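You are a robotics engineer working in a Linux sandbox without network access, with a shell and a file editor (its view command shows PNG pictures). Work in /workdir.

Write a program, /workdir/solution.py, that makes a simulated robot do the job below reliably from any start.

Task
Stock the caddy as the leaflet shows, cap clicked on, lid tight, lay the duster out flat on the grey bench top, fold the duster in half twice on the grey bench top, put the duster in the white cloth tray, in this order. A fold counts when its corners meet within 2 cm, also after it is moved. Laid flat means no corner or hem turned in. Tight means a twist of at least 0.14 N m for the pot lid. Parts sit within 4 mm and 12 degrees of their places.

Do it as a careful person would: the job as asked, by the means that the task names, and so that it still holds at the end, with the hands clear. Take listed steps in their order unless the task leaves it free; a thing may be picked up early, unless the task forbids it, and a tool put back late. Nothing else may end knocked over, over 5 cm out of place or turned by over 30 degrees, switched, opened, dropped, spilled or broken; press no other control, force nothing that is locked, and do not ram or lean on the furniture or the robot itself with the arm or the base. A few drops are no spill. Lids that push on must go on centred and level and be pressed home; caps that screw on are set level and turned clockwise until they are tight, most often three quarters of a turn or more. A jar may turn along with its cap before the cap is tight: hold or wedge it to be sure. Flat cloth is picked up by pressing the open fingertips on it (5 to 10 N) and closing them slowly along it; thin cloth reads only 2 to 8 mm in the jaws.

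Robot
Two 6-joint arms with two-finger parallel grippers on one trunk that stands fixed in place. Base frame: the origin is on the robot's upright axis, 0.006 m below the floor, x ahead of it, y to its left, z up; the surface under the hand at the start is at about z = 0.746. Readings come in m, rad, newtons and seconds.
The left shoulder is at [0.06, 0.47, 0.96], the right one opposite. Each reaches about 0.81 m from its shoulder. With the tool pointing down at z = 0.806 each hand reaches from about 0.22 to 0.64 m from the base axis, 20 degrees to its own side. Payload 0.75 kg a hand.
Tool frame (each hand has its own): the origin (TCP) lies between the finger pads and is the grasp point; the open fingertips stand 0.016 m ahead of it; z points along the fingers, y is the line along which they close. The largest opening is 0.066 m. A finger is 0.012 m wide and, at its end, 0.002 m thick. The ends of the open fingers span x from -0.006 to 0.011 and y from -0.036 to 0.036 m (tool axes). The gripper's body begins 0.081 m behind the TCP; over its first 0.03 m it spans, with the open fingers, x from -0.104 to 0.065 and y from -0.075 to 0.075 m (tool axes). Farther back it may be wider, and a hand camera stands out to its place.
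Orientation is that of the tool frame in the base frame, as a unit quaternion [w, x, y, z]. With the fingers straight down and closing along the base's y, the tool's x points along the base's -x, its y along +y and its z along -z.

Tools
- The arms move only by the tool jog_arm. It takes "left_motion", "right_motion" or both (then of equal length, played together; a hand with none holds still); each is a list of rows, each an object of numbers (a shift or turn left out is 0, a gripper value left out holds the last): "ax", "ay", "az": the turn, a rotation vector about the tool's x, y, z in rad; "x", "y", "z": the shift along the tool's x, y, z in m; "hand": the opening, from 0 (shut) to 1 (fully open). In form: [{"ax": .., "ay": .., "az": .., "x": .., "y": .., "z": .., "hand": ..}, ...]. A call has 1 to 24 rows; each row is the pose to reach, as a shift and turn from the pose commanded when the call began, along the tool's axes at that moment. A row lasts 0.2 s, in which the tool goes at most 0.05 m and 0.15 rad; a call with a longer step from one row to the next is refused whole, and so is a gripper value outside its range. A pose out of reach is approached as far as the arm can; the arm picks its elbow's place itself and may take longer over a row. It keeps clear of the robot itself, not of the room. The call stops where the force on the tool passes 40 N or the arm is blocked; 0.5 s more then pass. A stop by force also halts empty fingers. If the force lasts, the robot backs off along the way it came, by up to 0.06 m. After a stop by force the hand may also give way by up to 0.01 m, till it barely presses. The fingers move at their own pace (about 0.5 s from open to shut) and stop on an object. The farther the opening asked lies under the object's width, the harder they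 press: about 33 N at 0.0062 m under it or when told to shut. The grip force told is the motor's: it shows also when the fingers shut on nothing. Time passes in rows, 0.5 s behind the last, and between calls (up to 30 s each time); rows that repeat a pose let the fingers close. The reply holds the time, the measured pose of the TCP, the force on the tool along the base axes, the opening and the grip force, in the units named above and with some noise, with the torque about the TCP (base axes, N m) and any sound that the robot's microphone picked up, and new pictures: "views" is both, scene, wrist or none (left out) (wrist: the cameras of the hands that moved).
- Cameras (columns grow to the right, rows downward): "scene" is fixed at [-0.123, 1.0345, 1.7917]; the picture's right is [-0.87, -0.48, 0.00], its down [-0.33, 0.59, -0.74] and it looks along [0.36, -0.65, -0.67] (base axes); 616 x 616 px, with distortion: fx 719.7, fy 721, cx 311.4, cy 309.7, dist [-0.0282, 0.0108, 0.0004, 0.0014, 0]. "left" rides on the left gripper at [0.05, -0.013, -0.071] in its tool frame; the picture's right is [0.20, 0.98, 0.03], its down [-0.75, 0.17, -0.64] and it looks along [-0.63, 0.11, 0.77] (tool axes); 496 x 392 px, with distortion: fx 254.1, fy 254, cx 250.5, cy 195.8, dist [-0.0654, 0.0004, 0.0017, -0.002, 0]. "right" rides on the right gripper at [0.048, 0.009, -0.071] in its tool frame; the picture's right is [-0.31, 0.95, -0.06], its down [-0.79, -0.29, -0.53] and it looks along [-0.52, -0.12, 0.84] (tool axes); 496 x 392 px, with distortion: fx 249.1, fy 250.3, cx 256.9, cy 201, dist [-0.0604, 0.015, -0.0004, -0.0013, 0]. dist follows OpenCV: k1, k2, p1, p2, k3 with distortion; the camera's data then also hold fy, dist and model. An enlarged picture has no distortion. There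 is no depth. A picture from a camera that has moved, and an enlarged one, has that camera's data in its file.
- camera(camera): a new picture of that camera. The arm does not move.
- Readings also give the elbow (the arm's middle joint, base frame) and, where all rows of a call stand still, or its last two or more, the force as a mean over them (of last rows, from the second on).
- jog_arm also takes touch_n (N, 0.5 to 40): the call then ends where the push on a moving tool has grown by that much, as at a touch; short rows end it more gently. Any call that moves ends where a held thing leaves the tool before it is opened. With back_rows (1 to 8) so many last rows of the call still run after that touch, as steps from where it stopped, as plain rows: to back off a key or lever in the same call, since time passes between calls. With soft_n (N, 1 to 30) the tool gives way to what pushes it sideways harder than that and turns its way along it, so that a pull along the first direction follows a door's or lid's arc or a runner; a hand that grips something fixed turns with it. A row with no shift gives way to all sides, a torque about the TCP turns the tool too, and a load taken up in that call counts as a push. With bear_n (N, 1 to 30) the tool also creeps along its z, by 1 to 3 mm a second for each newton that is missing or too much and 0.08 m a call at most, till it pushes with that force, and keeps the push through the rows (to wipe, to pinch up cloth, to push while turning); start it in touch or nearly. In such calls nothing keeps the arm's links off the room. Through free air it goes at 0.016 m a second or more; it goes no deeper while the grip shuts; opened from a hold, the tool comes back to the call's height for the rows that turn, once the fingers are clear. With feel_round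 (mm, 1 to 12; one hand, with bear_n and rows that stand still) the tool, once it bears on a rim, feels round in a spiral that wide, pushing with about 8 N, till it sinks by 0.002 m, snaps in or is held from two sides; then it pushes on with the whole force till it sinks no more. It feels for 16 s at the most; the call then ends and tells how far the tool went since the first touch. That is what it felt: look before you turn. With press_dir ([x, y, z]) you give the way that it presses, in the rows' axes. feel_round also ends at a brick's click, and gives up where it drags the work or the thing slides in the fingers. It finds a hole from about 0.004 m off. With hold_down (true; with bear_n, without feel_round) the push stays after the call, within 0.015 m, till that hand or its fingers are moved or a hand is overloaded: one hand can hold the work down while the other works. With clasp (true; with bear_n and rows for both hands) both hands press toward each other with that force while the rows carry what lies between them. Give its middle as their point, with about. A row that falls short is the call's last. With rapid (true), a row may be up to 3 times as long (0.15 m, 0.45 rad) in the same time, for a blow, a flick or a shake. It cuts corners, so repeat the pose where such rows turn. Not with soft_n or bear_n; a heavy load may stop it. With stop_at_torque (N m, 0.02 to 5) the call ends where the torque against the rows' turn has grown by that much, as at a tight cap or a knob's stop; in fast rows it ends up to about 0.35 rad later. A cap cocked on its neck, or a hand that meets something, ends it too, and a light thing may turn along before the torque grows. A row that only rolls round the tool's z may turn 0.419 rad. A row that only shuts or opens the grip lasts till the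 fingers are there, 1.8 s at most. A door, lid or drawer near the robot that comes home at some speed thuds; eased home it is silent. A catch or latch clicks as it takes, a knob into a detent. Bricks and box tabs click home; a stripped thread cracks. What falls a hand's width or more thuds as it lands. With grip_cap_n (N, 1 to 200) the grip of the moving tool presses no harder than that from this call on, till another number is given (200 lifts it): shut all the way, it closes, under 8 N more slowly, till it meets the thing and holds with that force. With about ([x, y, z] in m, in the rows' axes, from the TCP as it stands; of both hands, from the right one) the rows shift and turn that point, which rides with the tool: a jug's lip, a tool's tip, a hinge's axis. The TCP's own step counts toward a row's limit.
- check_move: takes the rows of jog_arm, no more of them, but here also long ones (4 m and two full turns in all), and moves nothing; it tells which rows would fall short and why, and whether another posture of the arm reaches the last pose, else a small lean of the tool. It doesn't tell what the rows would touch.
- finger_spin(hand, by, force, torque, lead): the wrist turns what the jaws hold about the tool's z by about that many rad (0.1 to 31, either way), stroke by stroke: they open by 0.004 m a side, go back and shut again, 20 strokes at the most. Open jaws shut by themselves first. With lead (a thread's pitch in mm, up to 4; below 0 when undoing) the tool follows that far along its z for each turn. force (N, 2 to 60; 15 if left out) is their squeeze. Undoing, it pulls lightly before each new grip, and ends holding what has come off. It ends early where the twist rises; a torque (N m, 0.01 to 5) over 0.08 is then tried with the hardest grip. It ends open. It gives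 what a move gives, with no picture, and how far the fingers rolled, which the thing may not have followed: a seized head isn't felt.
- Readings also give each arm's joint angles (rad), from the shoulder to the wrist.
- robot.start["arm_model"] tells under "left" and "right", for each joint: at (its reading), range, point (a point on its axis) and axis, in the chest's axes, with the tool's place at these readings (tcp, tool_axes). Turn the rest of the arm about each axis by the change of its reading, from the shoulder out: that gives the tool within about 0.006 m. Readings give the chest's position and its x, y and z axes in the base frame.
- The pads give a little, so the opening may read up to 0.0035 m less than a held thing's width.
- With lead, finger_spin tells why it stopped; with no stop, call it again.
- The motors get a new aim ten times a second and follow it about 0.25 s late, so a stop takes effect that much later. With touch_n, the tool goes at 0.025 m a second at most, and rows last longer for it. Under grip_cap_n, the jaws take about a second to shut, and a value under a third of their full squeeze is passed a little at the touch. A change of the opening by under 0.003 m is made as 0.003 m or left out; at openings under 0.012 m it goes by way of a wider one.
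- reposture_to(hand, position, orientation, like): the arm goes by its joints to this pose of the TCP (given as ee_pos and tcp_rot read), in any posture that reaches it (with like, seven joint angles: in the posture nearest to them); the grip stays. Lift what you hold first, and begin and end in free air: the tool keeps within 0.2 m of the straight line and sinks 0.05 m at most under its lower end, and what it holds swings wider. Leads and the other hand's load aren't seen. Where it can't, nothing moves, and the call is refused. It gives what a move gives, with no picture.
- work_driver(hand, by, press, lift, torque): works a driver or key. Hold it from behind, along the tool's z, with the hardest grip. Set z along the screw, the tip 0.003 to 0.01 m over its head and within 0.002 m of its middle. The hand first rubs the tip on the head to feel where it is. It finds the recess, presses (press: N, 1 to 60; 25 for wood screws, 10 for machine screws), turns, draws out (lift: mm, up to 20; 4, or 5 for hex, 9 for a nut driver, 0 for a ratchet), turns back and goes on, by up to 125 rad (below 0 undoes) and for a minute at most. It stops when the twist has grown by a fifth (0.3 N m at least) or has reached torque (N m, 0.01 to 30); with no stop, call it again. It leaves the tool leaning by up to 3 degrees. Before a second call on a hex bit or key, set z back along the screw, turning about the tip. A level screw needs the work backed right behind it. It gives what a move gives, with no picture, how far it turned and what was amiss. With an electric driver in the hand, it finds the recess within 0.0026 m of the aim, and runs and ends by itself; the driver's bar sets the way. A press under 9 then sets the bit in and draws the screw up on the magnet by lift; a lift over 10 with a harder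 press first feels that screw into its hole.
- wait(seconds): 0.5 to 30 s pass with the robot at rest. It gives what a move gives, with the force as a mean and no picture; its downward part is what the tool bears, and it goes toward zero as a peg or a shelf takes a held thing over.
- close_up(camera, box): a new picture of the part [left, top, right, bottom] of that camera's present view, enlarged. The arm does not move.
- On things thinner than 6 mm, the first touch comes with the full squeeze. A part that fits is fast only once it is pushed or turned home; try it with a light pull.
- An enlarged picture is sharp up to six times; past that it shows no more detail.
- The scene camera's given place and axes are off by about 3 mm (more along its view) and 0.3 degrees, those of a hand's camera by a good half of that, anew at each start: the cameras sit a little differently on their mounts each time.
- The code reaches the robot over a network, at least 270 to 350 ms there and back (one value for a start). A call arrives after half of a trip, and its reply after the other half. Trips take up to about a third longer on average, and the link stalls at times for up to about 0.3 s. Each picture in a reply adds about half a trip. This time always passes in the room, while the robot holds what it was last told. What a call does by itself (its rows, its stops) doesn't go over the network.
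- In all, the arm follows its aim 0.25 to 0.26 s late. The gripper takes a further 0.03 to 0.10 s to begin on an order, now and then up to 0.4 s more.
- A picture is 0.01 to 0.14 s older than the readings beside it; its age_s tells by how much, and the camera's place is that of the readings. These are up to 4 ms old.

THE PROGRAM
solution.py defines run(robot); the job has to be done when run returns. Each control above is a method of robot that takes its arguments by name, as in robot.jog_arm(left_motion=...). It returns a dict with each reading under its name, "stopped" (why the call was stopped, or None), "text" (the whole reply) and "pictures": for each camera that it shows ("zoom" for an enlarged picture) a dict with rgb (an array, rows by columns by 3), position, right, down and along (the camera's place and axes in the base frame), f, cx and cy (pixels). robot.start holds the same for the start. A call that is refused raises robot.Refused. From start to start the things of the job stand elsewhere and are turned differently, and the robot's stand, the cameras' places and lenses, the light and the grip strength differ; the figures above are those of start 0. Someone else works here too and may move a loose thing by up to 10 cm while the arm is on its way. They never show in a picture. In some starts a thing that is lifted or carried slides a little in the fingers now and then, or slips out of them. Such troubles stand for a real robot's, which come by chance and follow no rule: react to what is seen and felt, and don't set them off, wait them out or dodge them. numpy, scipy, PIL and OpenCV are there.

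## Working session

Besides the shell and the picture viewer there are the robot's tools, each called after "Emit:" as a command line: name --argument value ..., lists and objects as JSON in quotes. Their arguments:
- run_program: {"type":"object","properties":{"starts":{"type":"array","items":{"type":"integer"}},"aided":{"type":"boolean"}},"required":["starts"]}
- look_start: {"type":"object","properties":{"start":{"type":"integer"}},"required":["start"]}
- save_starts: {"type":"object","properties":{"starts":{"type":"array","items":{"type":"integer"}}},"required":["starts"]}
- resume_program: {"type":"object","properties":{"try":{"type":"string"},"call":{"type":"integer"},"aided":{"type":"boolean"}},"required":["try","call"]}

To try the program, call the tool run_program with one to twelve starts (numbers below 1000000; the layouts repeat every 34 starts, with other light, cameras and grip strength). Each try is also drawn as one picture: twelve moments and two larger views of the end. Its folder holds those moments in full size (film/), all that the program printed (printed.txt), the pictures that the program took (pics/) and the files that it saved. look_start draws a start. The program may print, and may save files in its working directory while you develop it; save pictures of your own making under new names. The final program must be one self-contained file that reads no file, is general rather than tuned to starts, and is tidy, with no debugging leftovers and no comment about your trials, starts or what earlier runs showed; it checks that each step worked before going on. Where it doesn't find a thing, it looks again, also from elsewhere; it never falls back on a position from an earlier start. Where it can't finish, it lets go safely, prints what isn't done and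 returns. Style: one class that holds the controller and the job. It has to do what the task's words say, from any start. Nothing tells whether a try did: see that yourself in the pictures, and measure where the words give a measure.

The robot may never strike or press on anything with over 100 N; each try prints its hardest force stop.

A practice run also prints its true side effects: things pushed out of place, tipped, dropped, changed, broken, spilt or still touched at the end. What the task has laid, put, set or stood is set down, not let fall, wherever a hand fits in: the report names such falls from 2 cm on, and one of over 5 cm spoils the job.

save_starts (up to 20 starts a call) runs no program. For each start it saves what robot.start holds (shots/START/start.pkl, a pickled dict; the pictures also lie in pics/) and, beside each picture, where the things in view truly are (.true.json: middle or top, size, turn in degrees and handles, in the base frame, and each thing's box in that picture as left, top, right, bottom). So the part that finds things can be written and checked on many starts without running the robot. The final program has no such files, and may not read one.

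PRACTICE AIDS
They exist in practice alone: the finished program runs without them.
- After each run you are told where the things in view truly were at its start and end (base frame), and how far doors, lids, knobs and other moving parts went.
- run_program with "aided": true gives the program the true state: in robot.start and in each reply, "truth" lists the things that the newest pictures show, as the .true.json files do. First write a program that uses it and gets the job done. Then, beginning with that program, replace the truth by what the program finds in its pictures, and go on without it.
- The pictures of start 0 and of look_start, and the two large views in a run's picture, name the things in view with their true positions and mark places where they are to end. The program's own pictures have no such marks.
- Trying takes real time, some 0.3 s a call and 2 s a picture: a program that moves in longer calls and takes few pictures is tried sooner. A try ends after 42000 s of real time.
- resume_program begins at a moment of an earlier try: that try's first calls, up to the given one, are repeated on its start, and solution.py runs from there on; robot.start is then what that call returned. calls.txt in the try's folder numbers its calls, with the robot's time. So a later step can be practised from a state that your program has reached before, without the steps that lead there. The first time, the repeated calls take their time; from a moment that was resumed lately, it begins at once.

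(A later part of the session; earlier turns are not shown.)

```bash
cd /workdir && sed -n 1,300p src/60_stock.py
```

```text
    # ------------------------------------------------------------ planning holds

    def ease(self, hand, tool, width, skip, load=None, rises=(0.02, 0.045, 0.075), least=0.0005):
        """How good a pose is that is reached from above: the more, the better; None if it won't do."""
        q = self.posture(hand, tool)
        if joint_room(q) < -0.07 or carry(tool, hand_points(width))[:, 2].min() < self.level - 0.003:
            return None
        way = [q] + [self.posture(hand, shifted(tool, rise * UP)) for rise in rises]
        room = min(map(joint_room, way))
        gap = min(self.clearance(hand, p, width, (*skip, "bench", "duster"), load) for p in way)
        if gap < least or room < -0.07 or np.abs(way[-1] - q).max() > 0.8:
            return None
        return (min(gap, 0.015) * 50 + min(room, 0.2) + 15 * min(room, 0.0) - 0.08 * (abs(q[3]) + abs(q[5]))
                - 2 * max(0.0, 0.95 - q[2]))

    def best_hold(self, hand, load):
        """The best way to take a thing with a given grip: (ease, tool pose, opening) or None."""
        name, grip = load
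        frame, count = self.place[name], BARS[name][0] * 2 if name in BARS else 32
        outward = bearing(frame[:3, :3].T @ (frame[:3, 3] - SHOULDER[hand])) * (name not in BARS)
        tools = [frame @ pose(about_z(outward + roll), 0) @ inverse(grip) for roll in np.arange(count) * 2 * np.pi / count]
        tools = [tool for tool in tools if abs(tool[2, 1]) < 0.3 and tool[2, 2] < 0]
        if name in BARS:
            tools = [tool for tool in tools
                     if self.clearance(hand, self.posture(hand, tool), 2 * RADIUS[name], ("duster", *BARS)) > 0.002]
        to_duster = self.place.get("duster", frame)[:3, 3] - frame[:3, 3]
        shunned = 0.7 * unit(to_duster) * (length(to_duster) < 0.14)
        for play in (0.016, 0.01, 0.007):
            width = 2 * RADIUS[name] + play
            options = [(ease - abs(tool[2, 1]) - abs(tool[:3, 1] @ shunned) + 40 * play, tool, width) for tool in tools
                       for ease in [self.ease(hand, tool, width, (name,))] if ease is not None]
            if options:
                return max(options, key=lambda option: option[0])
        return None

    def best_placing(self, hand, load, goal, skip=()):
        """The best tool pose that gives a held thing a pose, turned about the upright at will."""
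        name, grip = load
        options = []
        for yaw in np.arange(32) * np.pi / 16:
            tool = hinge(about_z(yaw), carry(goal, HEIGHT[name] / 2 * UP)) @ goal @ inverse(grip)
            ease = self.ease(hand, tool, 2 * RADIUS[name] + 0.008, skip, load)
            if ease is not None:
                options.append((ease + 0.2 * (name == "stone" and abs(np.sin(2 * yaw)) < 0.1), tool))
        return max(options, key=lambda option: option[0], default=None)

    def best_carry(self, hand, name, goal, skip, grips):
        """Of some (cost, grip), the one that best suits a thing's place and its goal: (ease, grip) or None."""
        random, options = np.random.default_rng(self.mishaps), []
        for cost, grip in grips:
            hold = self.best_hold(hand, (name, grip))
            placing = hold and (goal is None and (0.0,) or self.best_placing(hand, (name, grip), goal, skip))
            if placing:
                options.append((hold[0] + placing[0] - cost + 0.07 * self.mishaps * random.normal(), grip))
        return max(options, key=lambda option: option[0], default=None)

    def seat(self, name, height=None):
        """A part's pose in the caddy, or at another height over it."""
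        hole, home = SEATS[name][:2]
        return self.place["caddy"] @ pose(np.eye(3), [*HOLES[hole][:2], home if height is None else height])

    def waysides(self, name, near, mover):
        """Poses on the bench with room for a thing, in reach of the hands that need it, the best first."""
        spots = self.work_area(0.02)
        room = np.min([distance_to(other, frame, spots + 0.008 * UP)
                       for other, frame in self.place.items() if other != name], 0) - 0.035 * (name in BARS)
        reach = np.array([length(flat(spots - SHOULDER[hand])) for hand in (HANDS if name in BARS else (mover, self.stocker))])
        cost = 0.5 * length(flat(spots - near)) - 4 * np.minimum(room, 0.08) + np.abs(reach - 0.5).sum(0)
        good = (room > 0.04) & (reach.min(0) > 0.3) & (reach.max(0) < 0.68) & (self.bench_margin(spots) > 0.05)
        stances = [np.eye(4)]
        if name in BARS:
            stances = [pose(about_y(way * np.pi / 2), [-way * HEIGHT[name] / 2, 0, RADIUS[name] + 0.002]) for way in (-1, 1)]
        return [shifted(stance, spot) for spot in spots[good][np.argsort(cost[good])][:60:6] for stance in stances]

    # ------------------------------------------------------------ picking and placing

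    def load_pose(self, hand):
        return self.tool(hand) @ self.held[hand][1]

    def holds(self, hand, name):
        return -0.007 < self.width(hand) - 2 * RADIUS[name] < 0.005 and self.now[hand + "_grasp_force"] > 8

    def sight(self, hand, name):
        """Correct a thing's place by a close look from the hand; gives how far it was off."""
        guess, middle = self.place[name], HEIGHT[name] / 2 * UP
        if name in BARS:
            view = self.look(hand, self.extent(name, margin=0.03))
            score, frame = polish([view], outline_of(name), guess, [0.015, 0.04, 0.05, 0.003, 0.001, 0.003], middle)
            self.track_rest([view])
            self.note('sight', name, score, self.miss(name, frame)); self.draw(view, [outline_of(name), outline_of('rest')], [frame, self.place['rest']], name)  #D
        else:
            score, frame = self.confirm(name, hand, guess, 0.012)
        if score < (0.4 if name == "stone" else 0.25):
            self.lost[name] = self.place.pop(name)[:3, 3]
            raise RuntimeError(f"the {name} is not where it was")
        self.place[name] = frame
        return length(carry(frame, middle) - carry(guess, middle))

    def close_on(self, hand, name, frame):
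        """Shut the jaws on a thing that has this pose, which they centre between them."""
        self.play({hand: [self.aim[hand]] * 3}, {hand: np.array([2 * RADIUS[name] + 0.002, 2 * RADIUS[name] - 0.003, 0.0])})
        self.note('closed', hand, name, self.width(hand))  #D
        if not self.holds(hand, name):
            raise RuntimeError(f"the jaws missed the {name}")
        grip = inverse(self.tool(hand)) @ frame
        pinched = carry(grip, carry(inverse(grip), PADS) * UP)
        self.held[hand] = (name, shifted(hinge(swing(grip[:3, 2], grip[:3, 2] * [1, 0, 1]), pinched) @ grip,
                                         -pinched * EY))

    def sees(self, hand, tool, name):
        """Whether a hand at this pose has a thing's foot in its camera's picture."""
        pixel = self.wide_pixels(hand, self.place[name][None, :3, 3], tool @ self.mount[hand])[0]
        return name in BARS or (pixel > 25).all() and (pixel + 25 < self.wide[hand]["rgb"].shape[1::-1]).all()

    def pick(self, hand, name, grip):
        tool = self.best_hold(hand, (name, grip))[1]
        rise = self.extent(name)[:, 2].max() - carry(tool, TIPS)[2] + 0.025
        lookouts = [shifted(tool, (rise + more) * UP - back * flat(tool[:3, 2]))
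                    for more in (0.01, 0.05, 0.1) for back in (0.0, 0.04, 0.08, 0.12, 0.18)]
        lookout = next((lookout for lookout in lookouts if self.sees(hand, lookout, name)
                        and self.clearance(hand, self.posture(hand, lookout), skip=("duster",)) > 0.003), lookouts[0])
        self.travel(hand, self.posture(hand, lookout), OPENING)
        self.sight(hand, name)
        hold = self.best_hold(hand, (name, grip))
        if not hold:
            raise RuntimeError(f"the {name} can't be taken this way")
        _, tool, width = hold
        if np.abs(self.posture(hand, tool) - self.q[hand]).max() > 0.8:
            self.travel(hand, self.posture(hand, shifted(tool, rise * UP)))
        self.slide(hand, shifted(tool, (rise - 0.012) * UP), width=width)
        if name not in BARS and self.sees(hand, self.tool(hand), name) and self.sight(hand, name) > 0.004:
            raise RuntimeError(f"the {name} has moved")
        self.approach(hand, tool, (0.007,))
        self.slide(hand, tool, touching=True)
        self.note('pick', name, (self.tool(hand) - tool)[:3, 3] * 1000, 'lean', np.arccos(-tool[2, 2]), 'play', width - 2 * RADIUS[name], 'room', joint_room(self.q[hand]))  #D
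        self.lost[name] = self.extent(name).mean(0)
        del self.place[name]
        if self.tool(hand)[2, 3] > tool[2, 3] + 0.005:
            raise RuntimeError(f"the fingers don't get round the {name}")
        self.close_on(hand, name, tool @ grip)
        self.slide(hand, shifted(tool, 0.045 * UP), 0.012)

    def put_aside(self, hand):
        """Set the load down on the bench where it can be taken better, and draw the hand back."""
        name = self.held[hand][0]
        placings = (self.best_placing(hand, self.held[hand], goal)
                    for goal in self.waysides(name, self.load_pose(hand)[:3, 3], hand))
        _, tool = next(filter(None, placings), (0, None))
        if tool is None:
            raise RuntimeError(f"there is no room to set the {name} down")
        self.travel(hand, self.posture(hand, shifted(tool, 0.045 * UP)))
        self.approach(hand, tool, (0.008,))
        self.slide(hand, shifted(tool, -0.003 * UP), 0.005, touching=True)
        self.place[name] = self.load_pose(hand)
        if name not in BARS:
            self.place[name] = pose(np.eye(3), flat(self.place[name][:3, 3]) + self.level * UP)
        self.let_go(hand)
        if name in BARS:
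            self.lost[name] = self.extent(name, self.place.pop(name)).mean(0)

    def let_go(self, hand):
        name = self.held[hand][0]
        rise = self.extent(name, self.load_pose(hand))[:, 2].max() - carry(self.tool(hand), TIPS)[2] + 0.035
        self.set_jaws(hand, 2 * RADIUS[name] + 0.009)
        self.held[hand] = None
        self.slide(hand, shifted(self.tool(hand), rise * UP))

    def meeting(self, giver, grip):
        """Tool poses of giver and taker at which a bar passes into the taker's grip."""
        taker, (name, given) = OTHER[giver], self.held[giver]
        random, options = np.random.default_rng(0), []
        for _ in range(700):
            spot = np.array([random.uniform(0.34, 0.44), random.uniform(-0.1, 0.1), self.level + random.uniform(0.07, 0.22)])
            rotation = (about_z(SENSE[giver] * np.pi / 2 + random.uniform(-0.7, 0.7)) @ about_y(random.uniform(0.6, 1.1))
                        @ about_z(random.uniform(-0.6, 0.6)))
            frame = pose(rotation, spot - 0.06 * rotation[:, 2])
            sides = BARS[name][0]
            tools = {giver: min((frame @ pose(about_z(flip), 0) @ inverse(given) for flip in (0, np.pi)), key=lambda tool: tool[2, 2]),
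                     taker: frame @ pose(about_z(random.integers(sides) * 2 * np.pi / sides), 0) @ inverse(grip)}
            postures = {hand: self.posture(hand, tools[hand]) for hand in HANDS}
            room = min(*map(joint_room, postures.values()), joint_room(self.posture(taker, shifted(tools[taker], 0.06 * frame[:3, 2]))))
            if room > 0.1:
                first, second = (carry(tool, hand_points(0.03)[hand_points(0.03)[:, 2] < -0.03]) for tool in tools.values())
                gap = min(length(first[:, None] - second).min(), *(self.clearance(hand, postures[hand]) for hand in HANDS))
                options.append((min(room, 0.4) + 30 * min(gap, 0.04) + 60 * min(gap, 0.025) - 2 * spot[2]
                                - 0.05 * sum(abs(q[3]) + abs(q[5]) for q in postures.values()), tools))
        if not options:
            raise RuntimeError("the hands can't meet")
        return max(options, key=lambda option: option[0])[1]

    def hand_over(self, giver):
        """Pass a bar that one hand holds across to the other, which takes it by its upper end."""
        taker, name = OTHER[giver], self.held[giver][0]
        grips = [grip_of(GRIP_AT[name], lean) for lean in LEANS]
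        placings = [self.best_placing(taker, (name, grip), self.seat(name), ("caddy",)) for grip in grips]
        grip = grips[np.argmax([placing[0] - 0.1 * rank if placing else -9 for rank, placing in enumerate(placings)])]
        tools = self.meeting(giver, grip)
        relation = inverse(tools[giver] @ self.held[giver][1]) @ tools[taker]
        self.travel(giver, self.posture(giver, tools[giver]))
        frame = self.load_pose(giver)
        start = shifted(frame @ relation, 0.06 * frame[:3, 2])
        self.follow({taker: self.route(taker, self.posture(taker, shifted(start, 0.04 * flat(frame[:3, 2]))))
                     + self.straight_path(taker, shifted(start, 0.04 * flat(frame[:3, 2])), start)}, {taker: 0.04})
        views = [self.look(hand, self.extent(name, frame, 0.01)) for hand in HANDS]
        score, seen = self.fit_load(views, name, frame, carry(inverse(self.held[giver][1]), PADS) * UP)
        self.note('meet', score, (inverse(frame) @ seen)[:3, 3] * 1000, np.degrees(turn_vector((inverse(frame) @ seen)[:3, :3])), self.miss(name, seen))  #D
        for view in views: self.draw(view, outline_of(name), seen, 'meet_' + name)  #D
        tool = (seen if score > 0.2 else frame) @ relation
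        self.approach(taker, tool, (0.045, 0.012, 0.0), -frame[:3, 2])
        self.close_on(taker, name, tool @ grip)
        self.held[giver] = None
        self.set_jaws(giver, 0.034)
        self.slide(giver, self.tool(giver) @ pose(np.eye(3), -0.05 * UP))
        spine = self.arm_spine(taker, self.q[taker])[:, :3]
        self.follow({giver: self.route(giver, self.resting_posture(giver, self.caddy_corners(), spine))})

    @staticmethod
    def fit_load(views, name, guess, pivot):
        """The pose of a held part, which may have slid or swung between the pads: (score, pose)."""
        outline, spread = outline_of(name, True), [0.015, 0.05, 0.05 * (name in BARS), 0.002, 0.0012, 0.003]
        rolls = (0.0, np.pi / 6) if name == "rod" else (0.0,)
        options = [polish(views, outline, guess @ pose(about_z(roll), 0), spread, pivot) for roll in rolls]
        slides = np.array([guess @ shifted(hinge(about_y(pitch), pivot), [x, 0, z]) for pitch, x, z in itertools.product(
            sorted(np.arange(-14, 15) * 0.06, key=abs), np.arange(-3, 4) * 0.003, np.arange(-6, 7) * 0.003)])
        scores = np.mean([agreement(view, outline, slides, 0.002) for view in views], 0)
        score, frame = polish(views, outline, slides[scores.argmax()], spread, pivot)
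        return max(options + [(score - 0.04, frame)], key=lambda entry: entry[0])

    def drag(self, name, way):
        """Draw a bar that can't be taken along the bench, with the fingertips on its top."""
        top = self.extent(name).mean(0) + RADIUS[name] * UP
        hand = self.nearer_hand(top)
        tool = self.within_reach(hand, pointing_down(bearing(top - SHOULDER[hand])), top)
        if top[2] > self.level + 0.05 or joint_room(self.posture(hand, tool)) < -0.07:
            raise RuntimeError(f"the {name} is out of reach")
        self.travel(hand, self.posture(hand, shifted(tool, 0.04 * UP)), 0.0)
        self.approach(hand, tool, (0.015, 0.004))
        self.lost[name] = self.place.pop(name)[:3, 3] * UP + flat(top) + way
        path = [self.posture(hand, shifted(tool, part * way)) for part in np.r_[0, 0, np.linspace(0, 1, 10)]]
        self.play({hand: self.lead(hand, path) + self.strain(hand, path[0], 3.5)})
        self.note('dragged', name, (self.tool(hand) - tool)[:3, 3] * 1000, self.force(hand), np.arccos(-tool[2, 2]))  #D
        self.slide(hand, shifted(tool, way + 0.05 * UP))

    def fetch_bar(self, name):
        """Take a bar by its side, if possible with the hand that passes it on."""
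        grips = [(20 * lower + 0.5 * abs(abs(lean) - 1.57) + 90 * ahead, grip_of(LOW_GRIP_AT[name] - lower, lean, ahead))
                 for lower in (0.0, 0.01, 0.02) for lean in (1.57, 1.35, 1.85, 2.15, -1.57, -1.85)
                 for ahead in (-0.004, -0.001, 0.0025)]
        frames = [self.place[name], self.place[name] @ pose(about_y(np.pi), HEIGHT[name] * UP)][:1 if name == "brush" else 2]
        for hand in (OTHER[self.stocker], self.stocker):
            options = []
            for frame in frames:
                self.place[name] = frame
                options += [(*option, frame) for option in [self.best_carry(hand, name, None, (), grips)] if option]
            if options:
                _, grip, self.place[name] = max(options, key=lambda option: option[0])
                self.note('grip', name, carry(inverse(grip), PADS) * 1000, grip[:3, 2])  #D
                return self.pick(hand, name, grip)
        middle, across = self.extent(name).mean(0), unit(np.cross(self.place[name][:3, 2], UP))
        self.drag(name, 0.03 * max((across, -across), key=lambda way: min(
            self.bench_margin(middle + 0.02 * way) - 0.03,
            *(distance_to(other, frame, middle + 0.02 * way) for other, frame in self.place.items() if other != name))))

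    def fetch(self, name):
        """Take a round part into the stocking hand, or else so that it can be put within its reach."""
        grips = [(0.12 * rank, grip_of(GRIP_AT[name], lean)) for rank, lean in enumerate(LEANS)]
        option = self.best_carry(self.stocker, name, self.seat(name), ("caddy", SEATS[name][0]), grips[:-1])
        if option:
            return self.pick(self.stocker, name, option[1])
        grips += [(1.2 + 100 * ahead, grip_of(min(GRIP_AT[name] + 0.007, HEIGHT[name] - 0.5 * ahead), lean, ahead))
                  for ahead in (0.003, 0.006, 0.012, 0.016) for lean in (0.85, 0.92, 0.98)]
        for hand in (self.stocker, OTHER[self.stocker]):
            possible = [entry for entry in grips if self.best_hold(hand, (name, entry[1]))]
            for goal in self.waysides(name, self.place[name][:3, 3], hand):
                option = self.best_carry(hand, name, goal, (), possible)
                if option:
                    self.pick(hand, name, option[1])
                    return self.put_aside(hand)
        self.lost[name] = self.place.pop(name)[:3, 3]
        raise RuntimeError(f"the {name} is out of reach")

    # ------------------------------------------------------------ stocking

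    def track_caddy(self, view):
        """Correct the caddy's place by a hand's close view, or failing that by the scene camera."""
        for view in itertools.chain([view], map(self.look, ["scene"], [self.caddy_corners(margin=0.04)])):
            for reach, angle in [(0.005, 0.0), (0.014, 0.0), (0.014, -0.15), (0.014, -0.3)]:
                guess = hinge(about_z(angle), self.seat("pot")[:3, 3]) @ self.place["caddy"]
                frame, shares, _ = fit_pose([view], caddy_outline, guess, np.array([0, 0, 5, 1, 1, 0]) * reach,
                                            np.geomspace(reach, 0.001, 6))
                self.note('track', shares, self.caddy_fits(view, frame, shares[0], 8 * reach), (frame - self.place["caddy"])[:3, 3] * 1000, self.miss("caddy", frame))  #D
                if self.caddy_fits(view, frame, shares[0], 8 * reach):
                    return self.move_caddy(frame)
            self.draw(view, caddy_outline, frame, 'track')  #D
        self.lost["caddy"] = self.place["caddy"][:3, 3]
        raise RuntimeError("the caddy is not where it was")

    def check_load(self, hand):
        """Measure how a part sits in the hand, and where the caddy under it stands."""
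```

```bash
cd /workdir && sed -n 300,490p src/60_stock.py; cat tmp/a.py; cat tmp/lay.py
```

```text
        """Measure how a part sits in the hand, and where the caddy under it stands."""
        name = self.held[hand][0]
        points = np.vstack([self.extent(name, self.load_pose(hand), 0.008),
                            carry(self.seat(name, CADDY_SIZE[2]), box_corners((0.06, 0.06, 0)))])
        views = [self.look(hand, points), self.look("scene", points)]
        guess, pivot = self.load_pose(hand), GRIP_AT[name] * UP
        self.track_caddy(views[0])
        spread = np.array([0.015, 0.05, 0.05 * (name in BARS), 0.002, 0.001, 0.003])
        score, frame = self.fit_load(views, name, guess, pivot)
        self.note('load', name, 'polish', score, (frame - guess)[:3, 3] * 1000)  #D
        frame, found, _ = fit_pose(views, outline_of(name, True), frame, spread / 2, (0.0012, 0.0007), pivot)
        self.note('   fit', found, (frame - guess)[:3, 3] * 1000, np.degrees(turn_vector((inverse(guess) @ frame)[:3, :3])), self.miss(name, frame))  #D
        for view in views: self.draw(view, [outline_of(name), caddy_outline], [frame, self.place["caddy"]], 'held_' + name)  #D
        self.held[hand] = (name, inverse(self.tool(hand)) @ frame)

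    def upright(self, hand, name):
        """The tool pose near the present one that has the load upright at its seat."""
        frame = self.load_pose(hand)
        return pose(swing(frame[:3, 2], UP) @ frame[:3, :3], self.seat(name)[:3, 3]) @ inverse(self.held[hand][1])

    def foot_height(self, hand):
        return self.load_pose(hand)[2, 3] - self.level

    def enter(self, hand, name, aside):
        """Lower a part past the rim, stirring it if it stands on that; gives whether it went in."""
        _, home, rim, _ = SEATS[name]
        tool = shifted(self.upright(hand, name), aside + (rim - home) * UP)
        for gap in (0.008, 0.0035):
            if gap > 0.005 or self.foot_height(hand) > rim + gap + 0.001:
                self.approach(hand, tool, (gap,))
        self.note('over', (self.load_pose(hand) - self.seat(name, rim))[:3, 3] * 1000, self.q[hand])  #D
        self.slide(hand, shifted(tool, -0.004 * UP), 0.003, touching=True)
        for radius in (0.0025, 0.0035, 0.0045, 0.006, 0.0):
            self.note('down', (self.load_pose(hand) - self.seat(name, rim))[:3, 3] * 1000, self.force(hand))  #D
            if self.foot_height(hand) < rim - 0.0025:
                return True
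            if radius:
                self.stir(hand, radius)
        return False

    def sink(self, hand, name):
        """Lower a part that has entered; gives whether it got home without leaning over."""
        _, home, rim, _ = SEATS[name]
        urge, stalls = 0.0, 0
        while stalls < 4:
            before = self.foot_height(hand)
            goal = max(before - (0.005 if before > rim - 0.006 else 0.009), home - 0.002)
            self.slide(hand, shifted(self.upright(hand, name), (goal - home - urge) * UP), 0.005, touching=True)
            self.note('sink', (self.load_pose(hand) - self.seat(name))[:3, 3] * 1000, self.force(hand))  #D
            height = self.foot_height(hand)
            if length(flat((self.load_pose(hand) - self.seat(name))[:3, 3])) > 0.003 + 0.25 * (rim - height):
                return False
            if height < home + 0.002 or name == "cap":
                return True
            urge = np.clip(urge + 0.6 * (height - goal), 0.0, 0.005)
            if height > before - 0.002:
                stalls += 1
                self.stir(hand, 0.003)
        return self.foot_height(hand) < home + 0.004

    def fit_in(self, hand):
        """Bring the held part home in the caddy."""
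        name = self.held[hand][0]
        hole, home, rim, clear = SEATS[name]
        placing = self.best_placing(hand, self.held[hand], self.seat(name), ("caddy", hole))
        if not placing:
            return self.put_aside(hand)
        self.travel(hand, self.posture(hand, shifted(placing[1], (clear - home + 0.03) * UP)))
        for attempt in range(7):
            self.slide(hand, shifted(self.upright(hand, name), (rim - home + 0.012 + 0.006 * (name == "cap")) * UP), 0.012)
            self.check_load(hand)
            if self.load_pose(hand)[2, 2] < np.cos(0.15):
                return self.slide(hand, shifted(self.tool(hand), 0.025 * UP))
            if self.enter(hand, name, 0.002 * (attempt > 1) * heading(attempt * 2.4)) and self.sink(hand, name):
                break
        else:
            raise RuntimeError(f"the {name} doesn't go in")
        if name == "cap":
            for force in (10, 18, 24, 28):
                heard = self.push(hand, force)
                if "snap" in heard or "click" in heard:
                    break
            else:
                self.note('NO SNAP', (self.load_pose(hand) - self.seat(name))[:3, 3] * 1000)  #D
                raise RuntimeError("the cap doesn't click on")
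        self.place[name] = self.load_pose(hand)
        self.seated.append(name)
        self.let_go(hand)

    def check_seat(self, hand, name):
        """Look whether a part that the hand has let go of sits in its place."""
        view = self.look(hand, self.extent(name, margin=0.02))
        guess = self.seat(name) @ pose(about_z(bearing((inverse(self.seat(name)) @ self.place[name])[:, 0])), 0)
        score, frame = polish([view], outline_of(name, True), guess, [0.03, 0.03, 0.2 * (name in BARS), 0.001, 0.001, 0.002], 0 * UP)
        self.note('seat', name, score, (frame - guess)[:3, 3] * 1000, np.degrees(np.arccos(frame[2, 2])), self.miss(name, guess))  #D
        self.draw(view, outline_of(name), frame, 'seat_' + name)  #D
        self.place[name] = self.seat(name)
        if score < 0.17:
            self.seated.remove(name)
            self.lost[name] = self.lost["caddy"] = self.place.pop(name)[:3, 3]
            raise RuntimeError(f"the {name} didn't stay in its place")

    def lid_stroke(self, hand):
        """Tool poses that turn the lid clockwise, as far and as upright as there is room for."""
        frame, options = self.seat("lid"), []
        way = bearing(frame[:3, 3] - SHOULDER[hand])
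        for lean in (0.0, 0.15, 0.3, 0.45, 0.6, 0.75, 0.9):
            runs, last = [[]], None
            for yaw in np.arange(2.6, -2.6, -0.1):
                tool = pose(about_z(way + yaw), frame[:3, 3]) @ inverse(grip_of(0.006, lean))
                q = self.posture(hand, tool)
                if last is not None and np.abs(q - last).max() > 0.35:
                    runs.append([])
                if self.ease(hand, tool, 0.058, ("lid", "pot"), None, (0.025, 0.055), 0.002) is None or q[1] > JOINT_HIGH[1] - 0.03:
                    runs.append([])
                else:
                    runs[-1].append(tool)
                last = q
            stroke = max(runs, key=len)
            bend = min((self.posture(hand, tool)[2] for tool in stroke[len(stroke) // 2:][:1]), default=0.0)
            options.append((min(len(stroke), 16) + 9 * (len(stroke) > 4) - 10 * lean - 8 * max(0.0, 0.85 - bend), stroke))
        stroke = max(options, key=lambda option: option[0])[1]
        if len(stroke) < 4:
            raise RuntimeError("there is no room to turn the lid")
        return stroke[max(0, len(stroke) // 2 - 10):][:20]

    def wedged(self, hand, tools, tilts):
        """Postures that tilt the pot, held by its lid, in its hole."""
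        pivot = self.seat("pot", 0.018)[:3, 3]
        return [self.posture(hand, shifted(hinge(turn(unit(flat(tool[:3, 0])) * tilt), pivot) @ tool, 0.0176 * abs(tilt) * UP))
                for tool, tilt in zip(tools, np.broadcast_to(tilts, len(tools)))]

    def twist(self, hand, stroke, force, tilt=0.0):
        """Turn the lid by one stroke; gives the twist that is felt at its end.

        The pot is kept from turning along by pressing it down, or more firmly by
        tilting it so that it wedges in its hole.
        """
        def aims(tools, parts):
            path = self.wedged(hand, tools, tilt * np.array(parts))
            return {hand: self.lead(hand, path) + [self.strain(hand, q, force * part) for q, part in zip(path, parts)]}

        self.approach(hand, stroke[0], (0.016, 0.005, 0.0))
        self.set_jaws(hand, 0.0)
        if not self.holds(hand, "lid"):
            raise RuntimeError("the jaws missed the lid")
        self.play(aims(stroke[:1] * 4, (0.25, 0.5, 0.75, 1.0)))
        stopped = self.play(aims(stroke, [1.0] * len(stroke)), stop_at_torque=0.24)["stopped"] or ""
        felt = 0.24 if "torque" in stopped else self.now[hand + "_moment"][2]
        self.note('twist', force, tilt, felt, self.force(hand), self.now[hand + '_moment'], self.width(hand), self.now[hand + '_grasp_force'])  #D
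        end = np.argmax([tool[:3, 1] @ self.tool(hand)[:3, 1] for tool in stroke])
        self.play(aims([stroke[end]] * 3, (0.6, 0.2, 0.0)))
        self.set_jaws(hand, 0.058)
        raised = [shifted(tool, 0.05 * UP) for tool in stroke[end::-1]]
        self.follow({hand: self.straight_path(hand, stroke[end], raised[0]) + self.straight_path(hand, raised[0], raised[-1])})
        view = self.look(hand, self.extent("pot", margin=0.035))
        self.note('REL', [(self.true(n)['yaw'], self.true(n)['tilt'], self.true(n)['centre'][2]) for n in ('lid', 'pot', 'caddy') if self.true(n)])  #D
        self.track_caddy(view)
        return felt

    def tighten_lid(self):
        """Run the lid down its thread, then turn it against the wedged pot till it resists."""
        hand, tilt, firm = self.stocker, 0.19, 0
        stroke = inverse(pose(np.eye(3), self.seat("lid")[:3, 3])) @ self.lid_stroke(hand)
        self.note('stroke', len(stroke), np.arccos(-stroke[0][2, 2]))  #D

        def here(tools):
            return [shifted(tool, self.seat("lid")[:3, 3]) for tool in tools]

        self.travel(hand, self.posture(hand, shifted(here(stroke)[0], 0.05 * UP)), 0.058)
        self.track_caddy(self.look(hand, self.extent("pot", margin=0.035)))
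        while self.lid_turn < 9.0:
            self.twist(hand, here(stroke), 12.0 if self.lid_turn else 7.0)
            self.lid_turn += 0.1 * (len(stroke) - 1)
        ways = [(side, [between(stroke[i], stroke[i + 3], part) for part in np.linspace(0, 1, 10)])
                for side in (-1, 1) for i in range(len(stroke) - 3)]
        side, stroke = max(ways, key=lambda way: min(
            min(joint_room(q), 0.2) + 20 * min(self.clearance(hand, q, 0.046, ("lid", "pot")), 0.012) - 0.03 * way[0]
            for q in self.wedged(hand, here(way[1][::3]), 0.26 * way[0])))
        self.slide(hand, shifted(here(stroke)[0], 0.05 * UP))
        for _ in range(14):
            before = self.place["caddy"]
            felt = self.twist(hand, here(stroke), 6.0, side * tilt)
            dragged = before[:3, 1] @ self.place["caddy"][:3, 0] < -0.07
            firm += int(felt > 0.21) + int(felt > 0.34) + int(dragged)
            if firm >= 2:
                return
            tilt = min(tilt + 0.02 * (felt <= 0.21 and not dragged), 0.32)
        raise RuntimeError("the lid doesn't get tight")
from lay import *
import time
for s in range(34):
    j=layout(s)
    if 'caddy' not in j.place or j.bench is None: continue
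    c=j.place['caddy'];sh0=[0*UP]
    j.tow_caddy=lambda sh,*a:(j.move_caddy(shifted(j.place['caddy'],sh)),sh0.append(sh));j.clear_site()
    R=even_ring(carry(j.site,box_corners(DUSTER_SIZE)[:4]),.01)
    print(s,c[:2,3].round(2),round(np.degrees(bearing(c[:,0]))),'tow',sh0[-1][:2].round(2),'site',j.site[:2,3].round(2),round(bearing(j.site[:,0]),1),{n[0]:int(1000*distance_to(n,j.place[n],R).min()) for n in ('caddy','tray','rest')})
from dev.util import *
def layout(s):
    D={}
    for g in glob.glob(f'/workdir/shots/{s}/pics/*.true.json'):
        U=json.load(open(g));U=U if isinstance(U,list) else U.get('things');D.update({t['name']:t for t in U})
    class R: start=pickle.load(open(f'/workdir/shots/{s}/start.pkl','rb'))
    j=Dev(R);j.note=lambda *a:0;j.D=D;j.level=D['care caddy']['centre'][2]-.015 if 'care caddy' in D else .74
    for n,t in (('caddy','care caddy'),('tray','cloth tray'),('tray','white cloth tray'),('rest','tool rest'),('leaflet','leaflet'),('duster','duster'),('bench','grey bench top')):
        if t in D and n not in j.place:
            p=np.array(D[t]['centre'] if 'centre' in D[t] else D[t]['top'],float);p[2]=j.level;Q=about_z(np.radians(D[t].get('yaw',0)))
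            if n=='leaflet':p=p-Q@[0,.085,0]
            j.place[n]=pose(Q,p)
    if 'rest' not in j.place: j.place['rest']=pose(np.eye(3),flat(D['brass rod']['centre'])+j.level*UP)
    j.bench=j.place.pop('bench',None);j.seated=list(SEATS)
    if 'caddy' in j.place: j.move_caddy(j.place['caddy'])
    return j
def plot(j,extra=(),S=300):
    im=np.full((int(.85*S),int(1.3*S),3),60,np.uint8);P=lambda p:np.round(np.c_[(.65-p[:,1])*S,(.9-p[:,0])*S]).astype(np.int32)
    if j.bench is not None: cv2.fillPoly(im,[P(carry(j.bench,box_corners((*BENCH_SIZE,0)))[:4])],(150,150,150))
    for n,c in (('caddy',(200,80,0)),('tray',(255,255,255)),('rest',(80,130,190)),('leaflet',(200,220,220))):
        if n in j.place: cv2.fillPoly(im,[P(j.extent(n)[:4])],c)
    if 'duster' in j.place: cv2.circle(im,tuple(P(j.place['duster'][None,:3,3])[0].tolist()),int(.1*S),(0,200,230),1)
    for h in HANDS: cv2.circle(im,tuple(P(SHOULDER[h][None])[0].tolist()),int(.7*S),(0,0,0),1)
    for e in extra: cv2.polylines(im,[P(np.array(e))],True,(0,0,255),1)
    return im
if __name__=='__main__':
    ims=[]
    for s in range(34):
        j=layout(s)
        if s==0:print(list(j.D),j.D.get('grey bench top'))
        im=plot(j,S=230);cv2.putText(im,str(s),(3,14),0,.5,(0,255,255));ims.append(im)
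    mont(ims,'tmp/o.png',6)
```

```bash
cd /workdir && cat > tmp/e.py <<'EOF'
from dev.ed import *
f='70_cloth.py'
import re
s=open('src/'+f).read()
s=s.replace('def let_go(self, ends, way)','def release(self, ends, way)').replace('self.let_go(self.raised','self.release(self.raised').replace('self.let_go({hand','self.release({hand').replace('\n\n\n\n    @staticmethod','\n\n    @staticmethod')
open('src/'+f,'w').write(s)
put('src/'+f,'towing','''    def towing(self, name, shift):
        """How to tow the caddy by the can or the pot's lid: (tool pose, opening) or None."""
        hand, here, skip = self.stocker, self.place["caddy"], (name, SEATS[name][0])
        holds = [self.best_hold(hand, (name, grip_of(TOW_AT[name], lean)), skip) for lean in LEANS]
        self.move_caddy(shifted(here, shift))
        options = [(ease + later - 0.5 * np.arccos(-tool[2, 2]), tool, width) for ease, tool, width in filter(None, holds)
                   for later in [self.ease(hand, shifted(tool, shift), width, skip)] if later is not None
                   and np.abs(self.posture(hand, tool) - self.posture(hand, shifted(tool, shift))).max() < 1.3]
        self.move_caddy(here)
        return max(options, key=lambda option: option[0])[1:] if options else None
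''')
put('src/'+f,'tow_caddy','''    def tow_caddy(self, name, shift, tool, width):
        hand, before = self.stocker, self.seat(name)[:3, 3]
        self.travel(hand, self.posture(hand, shifted(tool, 0.085 * UP)), width)
        self.track_caddy(self.look(hand, self.caddy_corners()))
        tool = shifted(tool, self.seat(name)[:3, 3] - before)
        self.approach(hand, tool, (0.01, 0.0))
        self.close_on(hand, name, self.seat(name))
        self.held[hand] = None
        self.lost["caddy"] = self.place["caddy"][:3, 3]
        self.slide(hand, shifted(tool, shift), 0.01, touching=True)
        self.note('towed', name, shift, (self.tool(hand) - shifted(tool, shift))[:3, 3] * 1000, self.force(hand))  #D
        self.move_caddy(shifted(self.place["caddy"], shift))
        self.slide(hand, self.tool(hand), touching=True)
        self.set_jaws(hand, width)
        self.slide(hand, shifted(self.tool(hand), 0.09 * UP))
        self.refind_caddy()
        del self.lost["caddy"]
        self.note('   now', self.place["caddy"][:3, 3], [(n, self.true(n)['centre'][2], self.true(n)['tilt'], self.true(n)['yaw']) for n in ('can', 'oil', 'cap', 'lid', 'pot', 'caddy') if self.true(n)])  #D
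''')
sub('src/60_stock.py','def best_hold(self, hand, load):','def best_hold(self, hand, load, skip=()):')
sub('src/60_stock.py','self.ease(hand, tool, width, (name,))] if ease','self.ease(hand, tool, width, (name, *skip))] if ease')
sub('src/10_head.py','LOW_GRIP_AT =','TOW_AT = {"can": 0.054, "lid": 0.006}\nLOW_GRIP_AT =')
sub('src/'+f,'''        for far, way in [(0.0, 0.0), *itertools.product(np.arange(0.04, 0.33, 0.04), np.arange(-3, 4) * 0.15)]:
            shift = -far * heading(bearing(caddy[:, 0]) + way)
            ends = [shifted(caddy, shift) @ hinge(about_z(swerve), np.r_[HOLES["can"][:2], 0]) for swerve in (0.0, way + 0.25)]
''','''        for name, far, way in [("can", 0.0, 0.0), *itertools.product(TOW_AT, np.arange(0.04, 0.33, 0.04), np.arange(-3, 4) * 0.15)]:
            hole = np.r_[HOLES[SEATS[name][0]][:2], 0]
            shift = far * np.sign(hole[0]) * heading(bearing(caddy[:, 0]) + way)
            ends = [shifted(caddy, shift) @ hinge(about_z(swerve), hole) for swerve in (0.0, way - hole[1] / hole[0])]
''')
sub('src/'+f,'0.0008 * abs(way), shift, sites[total.argmax()]))','0.0008 * abs(way), name, shift, sites[total.argmax()]))')
sub('src/'+f,'for score, shift, self.site in','for score, name, shift, self.site in')
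sub('src/'+f,'self.towing(shift)','self.towing(name, shift)')
sub('src/'+f,'self.tow_caddy(shift, *towing)','self.tow_caddy(name, shift, *towing)')
EOF
cat dev/ed.py; python tmp/e.py; python build.py - ; cd tmp; sed -i 's/lambda sh,\*a:(j.move_caddy(shifted(j.place\[.caddy.\],sh)),sh0.append(sh))/lambda nm,sh,*a:(j.move_caddy(shifted(j.place["caddy"],sh)),sh0.append(sh),print("   by",nm,end=" "))/' a.py; time python a.py
```

```text
def sub(f,a,b,n=1):
    f='/workdir/src/'+f if '/' not in f else f
    s=open(f).read();assert a in s,(f,a);open(f,'w').write(s.replace(a,b,n))
def put(f,name,text):
    """replace the function or method `name` by text"""
    import re
    f='/workdir/src/'+f if '/' not in f else f
    s=open(f).read();m=re.search(r'^( *)(@staticmethod\n *)?def '+name+r'\(',s,re.M);assert m,(f,name)
    e=re.compile(r'\n+(?= {0,%d}\S)'%len(m[1])).search(s,m.end())
    open(f,'w').write(s[:m.start()]+text.strip('\n')+(s[e.start():] if e else '\n'))
   by can 0 [0.35 0.33] -105 tow [0.01 0.04] site [ 0.44 -0.02] 0.0 {'c': 103, 't': 51, 'r': 135}
   by lid 2 [0.54 0.12] 73 tow [0.16 0.18] site [0.41 0.01] 0.0 {'c': 90, 't': 56, 'r': 155}
   by can 4 [0.42 0.35] -98 tow [0.01 0.08] site [0.46 0.01] 0.0 {'c': 137, 't': 57, 'r': 127}
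   by can 5 [0.59 0.26] -99 tow [0.01 0.04] site [ 0.44 -0.01] -0.1 {'c': 45, 't': 37, 'r': 163}
6 [0.53 0.33] -65 tow [0. 0.] site [ 0.46 -0.05] 0.0 {'c': 99, 't': 78, 'r': 65}
   by can 7 [0.52 0.15] -134 tow [0.12 0.16] site [ 0.47 -0.06] 0.1 {'c': 91, 't': 105, 'r': 113}
   by can 8 [0.51 0.29] -72 tow [-0.04  0.11] site [ 0.42 -0.01] 0.1 {'c': 124, 't': 74, 'r': 142}
   by can 9 [0.52 0.26] -4 tow [-0.11  0.04] site [ 0.47 -0.04] 0.1 {'c': 100, 't': 149, 'r': 86}
   by can 10 [0.54 0.24] -79 tow [0.01 0.12] site [ 0.44 -0.01] 0.0 {'c': 89, 't': 55, 'r': 59}
   by can 11 [0.56 0.29] -86 tow [-0.03  0.12] site [0.42 0.04] -0.1 {'c': 99, 't': 132, 'r': 63}
   by lid 12 [0.5 0.3] 55 tow [0.07 0.1 ] site [0.44 0.01] 0.0 {'c': 108, 't': 56, 'r': 70}
   by lid 13 [0.55 0.35] 61 tow [0.02 0.12] site [0.42 0.08] -0.1 {'c': 112, 't': 44, 'r': 140}
   by can 14 [0.58 0.27] -97 tow [0.02 0.08] site [ 0.46 -0.01] 0.0 {'c': 83, 't': 43, 'r': 152}
   by can 15 [0.64 0.26] -103 tow [0.06 0.1 ] site [ 0.47 -0.01] 0.0 {'c': 110, 't': 97, 'r': 166}
   by can 16 [0.61 0.26] -85 tow [-0.01  0.12] site [0.46 0.02] -0.1 {'c': 93, 't': 35, 'r': 166}
17 [0.45 0.42] -176 tow [0. 0.] site [ 0.42 -0.02] 0.1 {'c': 209, 't': 67, 'r': 172}
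   by can 18 [0.68 0.26] -112 tow [0.04 0.11] site [0.48 0.02] -0.1 {'c': 110, 't': 90, 'r': 55}
   by can 19 [0.58 0.29] -71 tow [-0.04  0.11] site [ 0.46 -0.01] 0.0 {'c': 130, 't': 67, 'r': 115}
   by can 20 [0.56 0.21] -123 tow [0.16 0.18] site [0.46 0.04] -0.1 {'c': 118, 't': 67, 'r': 171}
21 [0.56 0.38] -98 tow [0. 0.] site [0.46 0.02] -0.1 {'c': 94, 't': 82, 'r': 58}
   by lid 22 [0.5  0.31] 93 tow [-0.04  0.11] site [0.42 0.04] 0.0 {'c': 104, 't': 53, 'r': 120}
   by can 23 [0.55 0.24] -105 tow [0.04 0.15] site [ 0.46 -0.02] 0.1 {'c': 128, 't': 103, 'r': 60}
   by can 24 [0.55 0.24] -66 tow [-0.01  0.12] site [ 0.42 -0.02] -0.1 {'c': 101, 't': 29, 'r': 148}
   by can 25 [0.52 0.25] -74 tow [-0.03  0.12] site [ 0.46 -0.04] 0.1 {'c': 115, 't': 94, 'r': 150}
   by lid 27 [0.6  0.37] 89 tow [0.   0.04] site [0.46 0.04] -0.1 {'c': 103, 't': 73, 'r': 110}
   by can 28 [0.52 0.24] -115 tow [0.03 0.12] site [ 0.44 -0.02] 0.0 {'c': 88, 't': 49, 'r': 96}
29 [0.5  0.47] 77 tow [0. 0.] site [0.46 0.08] -0.2 {'c': 109, 't': 102, 'r': 42}
   by lid 30 [0.5  0.23] 65 tow [0.07 0.1 ] site [ 0.48 -0.04] 0.1 {'c': 71, 't': 50, 'r': 147}
   by can 31 [0.62 0.19] -55 tow [-0.07  0.23] site [0.48 0.04] -0.1 {'c': 98, 't': 41, 'r': 71}
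   by can 32 [0.56 0.16] -100 tow [0.05 0.15] site [ 0.44 -0.05] 0.0 {'c': 91, 't': 102, 'r': 72}
   by can 33 [0.44 0.16] -99 tow [0.   0.12] site [ 0.46 -0.11] 0.3 {'c': 91, 't': 49, 'r': 134}
real	0m29.546s
user	0m39.492s
sys	0m4.926s
```

```bash
cd /workdir && cat > tmp/e.py <<'EOF'
from dev.ed import *
f='70_cloth.py'
sub(f,'options.append((np.mean(eases) - 0.6 * abs(lean), tips))','options.append((np.mean(eases) - 0.6 * abs(lean) - 0.3 * SENSE[hand] * tips[1, 0], tips))')
sub(f,'hanging * (0.1 * UP - 0.1 * side * self.site[:3, 0])','hanging * 0.2 * (UP - side * self.site[:3, 0])')
sub(f,'''            return {hand: pose(self.corner_hold(hand, stances[hand], outward[hand], side, hanging, twist), carry(
                self.site, [side * (DUSTER_SIZE[0] / 2 - 0.03 - back), -SENSE[hand] * span / 2, height])) for hand in HANDS}
''','''            poses = {}
            for hand in HANDS:
                spot = carry(self.site, [side * (DUSTER_SIZE[0] / 2 - 0.03 - back), -SENSE[hand] * span / 2, height])
                for part in np.linspace(hanging, 0, 8):
                    poses[hand] = pose(self.corner_hold(hand, stances[hand], outward[hand], side, part, twist), spot)
                    q = self.posture(hand, self.within_reach(hand, poses[hand][:3, :3], spot))
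                    if self.clearance(hand, q, 0.0, ("duster", "bench")) > 0.012:
                        break
                if part < hanging: self.note('   less hanging', hand, back, height, hanging, part)  #D
            return poses
''')
EOF
python tmp/e.py; python build.py tmp/y5.py
```

```text
(no output)
```

Emit:
resume_program --try "034_start17" --call 390 --aided true

```text
start 17: the program ran to its end; ended at 1012 s after 124 calls; force stops 0; side effects: none; picture: runs/042_start17/film.png
truly, at the start (base frame, m): care caddy middle [0.447, 0.421, 0.752], turned -176.0 degrees; spray can middle [0.344, 0.3, 0.787], turned -62.0 degrees; grease pot middle [0.417, 0.064, 0.763], turned -90.0 degrees; oil bottle middle [0.582, 0.212, 0.787], turned -16.0 degrees; wire brush middle [0.379, -0.407, 0.75], turned -100.0 degrees; brass rod middle [0.337, -0.397, 0.753], turned -137.0 degrees; polishing stone middle [0.29, -0.384, 0.749], turned -136.0 degrees; can cap middle [0.518, 0.177, 0.75], turned -3.0 degrees; pot lid middle [0.34, -0.014, 0.743], turned 128.0 degrees; duster middle [0.508, -0.099, 0.755], its own corners [[0.42, -0.053, 0.737], [0.438, -0.172, 0.737], [0.585, -0.078, 0.737], [0.544, 0.025, 0.737]], 28% lying open; grey bench top top [0.559, -0.054, 0.737], turned -87.0 degrees; white cloth tray top [0.609, -0.384, 0.741], turned -95.0 degrees; cloth tray middle [0.609, -0.384, 0.749], turned -95.0 degrees; tool rest middle [0.337, -0.456, 0.743], turned -137.0 degrees
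truly, at the end (base frame, m): care caddy middle [0.447, 0.422, 0.752], turned -177.0 degrees; spray can middle [0.511, 0.407, 0.794], turned -41.0 degrees; grease pot middle [0.389, 0.399, 0.77], turned 146.0 degrees; oil bottle middle [0.453, 0.404, 0.794], turned 2.0 degrees; wire brush middle [0.509, 0.456, 0.799], turned -177.0 degrees; brass rod middle [0.45, 0.453, 0.799], turned 21.0 degrees; polishing stone middle [0.386, 0.45, 0.794], turned 93.0 degrees; can cap middle [0.511, 0.407, 0.838], turned 19.0 degrees; pot lid middle [0.389, 0.399, 0.793], turned -70.0 degrees; duster middle [0.605, -0.373, 0.749], its own corners [[0.685, -0.266, 0.765], [0.597, -0.231, 0.751], [0.697, -0.423, 0.754], [0.696, -0.433, 0.763]], 33% lying open; grey bench top top [0.559, -0.054, 0.737], turned -87.0 degrees; white cloth tray top [0.609, -0.384, 0.741], turned -95.0 degrees; cloth tray middle [0.609, -0.384, 0.749], turned -95.0 degrees; tool rest middle [0.337, -0.456, 0.743], turned -137.0 degrees
```

```bash
cd /workdir && cut -c1-230 runs/042_start17/notes.txt | grep -v MARK; python tmp/cl.py 4 400 '042*'
```

```text
[393 731.2] tray 0.8242 ('vs truth', [5.5, -0.6, 0.5], -95.0, 0) 85.0171
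[393 731.2] site 0.0 [ 0.  0. -0.] [ 0.42 -0.01  0.73] 0.0
[396 736.6] cloth area 0.609 sides [296. 240. 207. 245.] dent 18 | (0.63, 40) [[320, 130, 0], [310, -158, 2], [548, -55, 0], [561, 76, 0]] 
[396 736.6] hem 2.039 -1.0 [0.31 0.13] 0.7116 [ 0.32 -0.16] 0.0 [True, True]
[399 745.5] aim left [-1.05  2.04] 1.0
[400 745.5] aim right [ 0.29 -0.19] 1.0
[404 755.5] pinch left 4.5 0.0025 [-0.9  3.3  9.8] [ 1.64 -2.79  2.13] [0.33 0.1 ] lean 0.0
[404 755.5] pinch right 4.5 0.0021 [-1.  -0.2 12.2] [4.06 5.83 3.08] [ 0.33 -0.14] lean 0.0
[411 768.2]    span 0.2909 [ 7.  -5.9  0.6] [5.8 5.7 0.6]
[420 791.2] cloth area 0.952 sides [350. 272. 350. 258.] dent 7 | (0.97, 13) [[298, 170, 0], [282, -180, 2], [554, -175, 0], [539, 177, 0]] 
[420 791.2] hem 4.3373 -1.0 [0.29 0.17] 0.8173 [ 0.29 -0.18] 0.7757 [True, True]
[423 799.9] aim left [-1.7   2.35] 1.0
[424 799.9] aim right [ 0.05 -0.63] 1.0
[428 813.9] pinch left 4.5 0.0029 [-3.1  5.  12.1] [ 0.78 -3.19  2.17] [0.31 0.15] lean 0.0
[428 813.9] pinch right 4.5 0.0038 [ 0.6  0.3 13.8] [1.66 0.41 2.53] [ 0.31 -0.16] lean 0.0
[429 815.3]    >> jog_arm stopped in row 3 (left hand): the held thing left the tool; the commanded pose is now the measured one | 
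[429 815.3] FAILED spread_duster () stopped in row 3 (left hand): the held thing left the tool; the commanded pose is now the measured one
[439 833.6] cloth area 0.954 sides [345. 272. 352. 267.] dent 15 | (0.96, 14) [[296, 158, 0], [274, -173, 2], [544, -189, 0], [536, 165, 0]] 
[439 833.6] hem 3.4327 -1.0 [0.29 0.15] 0.6299 [ 0.28 -0.17] 0.401 [True, True]
[442 842.5] aim left [-0.99  0.93] 1.0
[443 842.5] aim right [ 0.49 -0.88] 1.0
[447 856.8] pinch left 4.5 0.0046 [-1.5  0.4 15.5] [ 1.15 -1.49  1.96] [0.3  0.14] lean 0.0
[447 856.8] pinch right 4.5 0.0029 [-2.7 -0.6 15.9] [1.64 3.24 2.39] [ 0.3  -0.16] lean 0.0
[453 868.4]    span 0.3133 [ 7.  -7.5  0.5] [5.9 7.  0. ]
[462 891.6] cloth area 0.969 sides [352. 268. 351. 270.] dent 11 | (0.98, 10) [[273, 161, 4], [278, -187, 2], [549, -181, 0], [539, 171, 0]] 
[465 894.1] cloth area 0.939 sides [351. 269. 350. 262.] dent 29 | (0.98, 10) [[273, 161, 4], [278, -187, 2], [549, -181, 0], [539, 171, 0]] 
[468 902.3] aim left [-0.61  3.19] 0.9955
[469 902.3] aim right [ 1.41 -0.02] 0.9998
[473 917.5] pinch left 4.5 0.0021 [-1.7  0.6 11.4] [ 0.79 -0.71  1.14] [0.41 0.14] lean 0.0
[473 917.5] pinch right 4.5 0.0071 [ 0.9  1.9 14.5] [1.76 1.82 2.77] [ 0.42 -0.15] lean 0.0
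[474 917.5]    pinched [[303, 172, 3], [294, -183, 3], [526, -185, 0], [525, 172, 0]]
[476 920.8]    hanging [[418, 172, 61], [427, -175, 36], [430, -189, 55], [421, 163, 35]]
[484 940.6] cloth area 0.496 sides [356. 137. 359. 133.] dent 10 | (0.51, 14) [[450, 179, 2], [464, -172, 3], [450, -184, 9], [469, 168, 3]] 
[484 940.6] run_up 1.0818
[486 947.1] aim right [ 2.53 -2.69] 1.0
[490 955.4] pinch right 4.5 0.0021 [-0.2 -2.1 13.6] [3.72 0.01 4.87] [ 0.4  -0.01] lean 0.34
[491 955.4]    pinched [[447, 181, 4], [464, -158, 3], [449, -170, 9], [471, 156, 3]]
[493 959.1]    hanging [[403, 78, 11], [401, -72, 0], [437, -37, 29], [456, 12, 33]]
[500 974.3] cloth area 0.319 sides [275. 177. 160. 149.] dent 38 | (0.33, 32) [[439, 44, 0], [386, -80, 0], [569, 31, 0], [573, 31, 1]] 
[502 977.8] aim right [0.77 3.75] 0.5883
[506 995.5] pinch right 4.5 0.0067 [-2.2 -0.5 13.3] [0.4  6.73 6.66] [ 0.6  -0.08] lean 0.51
[508 999.5]    towing [[653, -134, 0], [529, -138, 0], [706, -268, 17], [704, -262, 46]]
[511 1006.6] RESYNC right [  0.13   7.55  11.55  38.9   -5.1  -25.86]
[514 1010.5] cloth area 0.268 sides [177. 141. 124. 253.] dent 43 | (0.33, 39) [[680, -267, 28], [592, -231, 14], [691, -424, 17], [689, -434, 26]] 
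```

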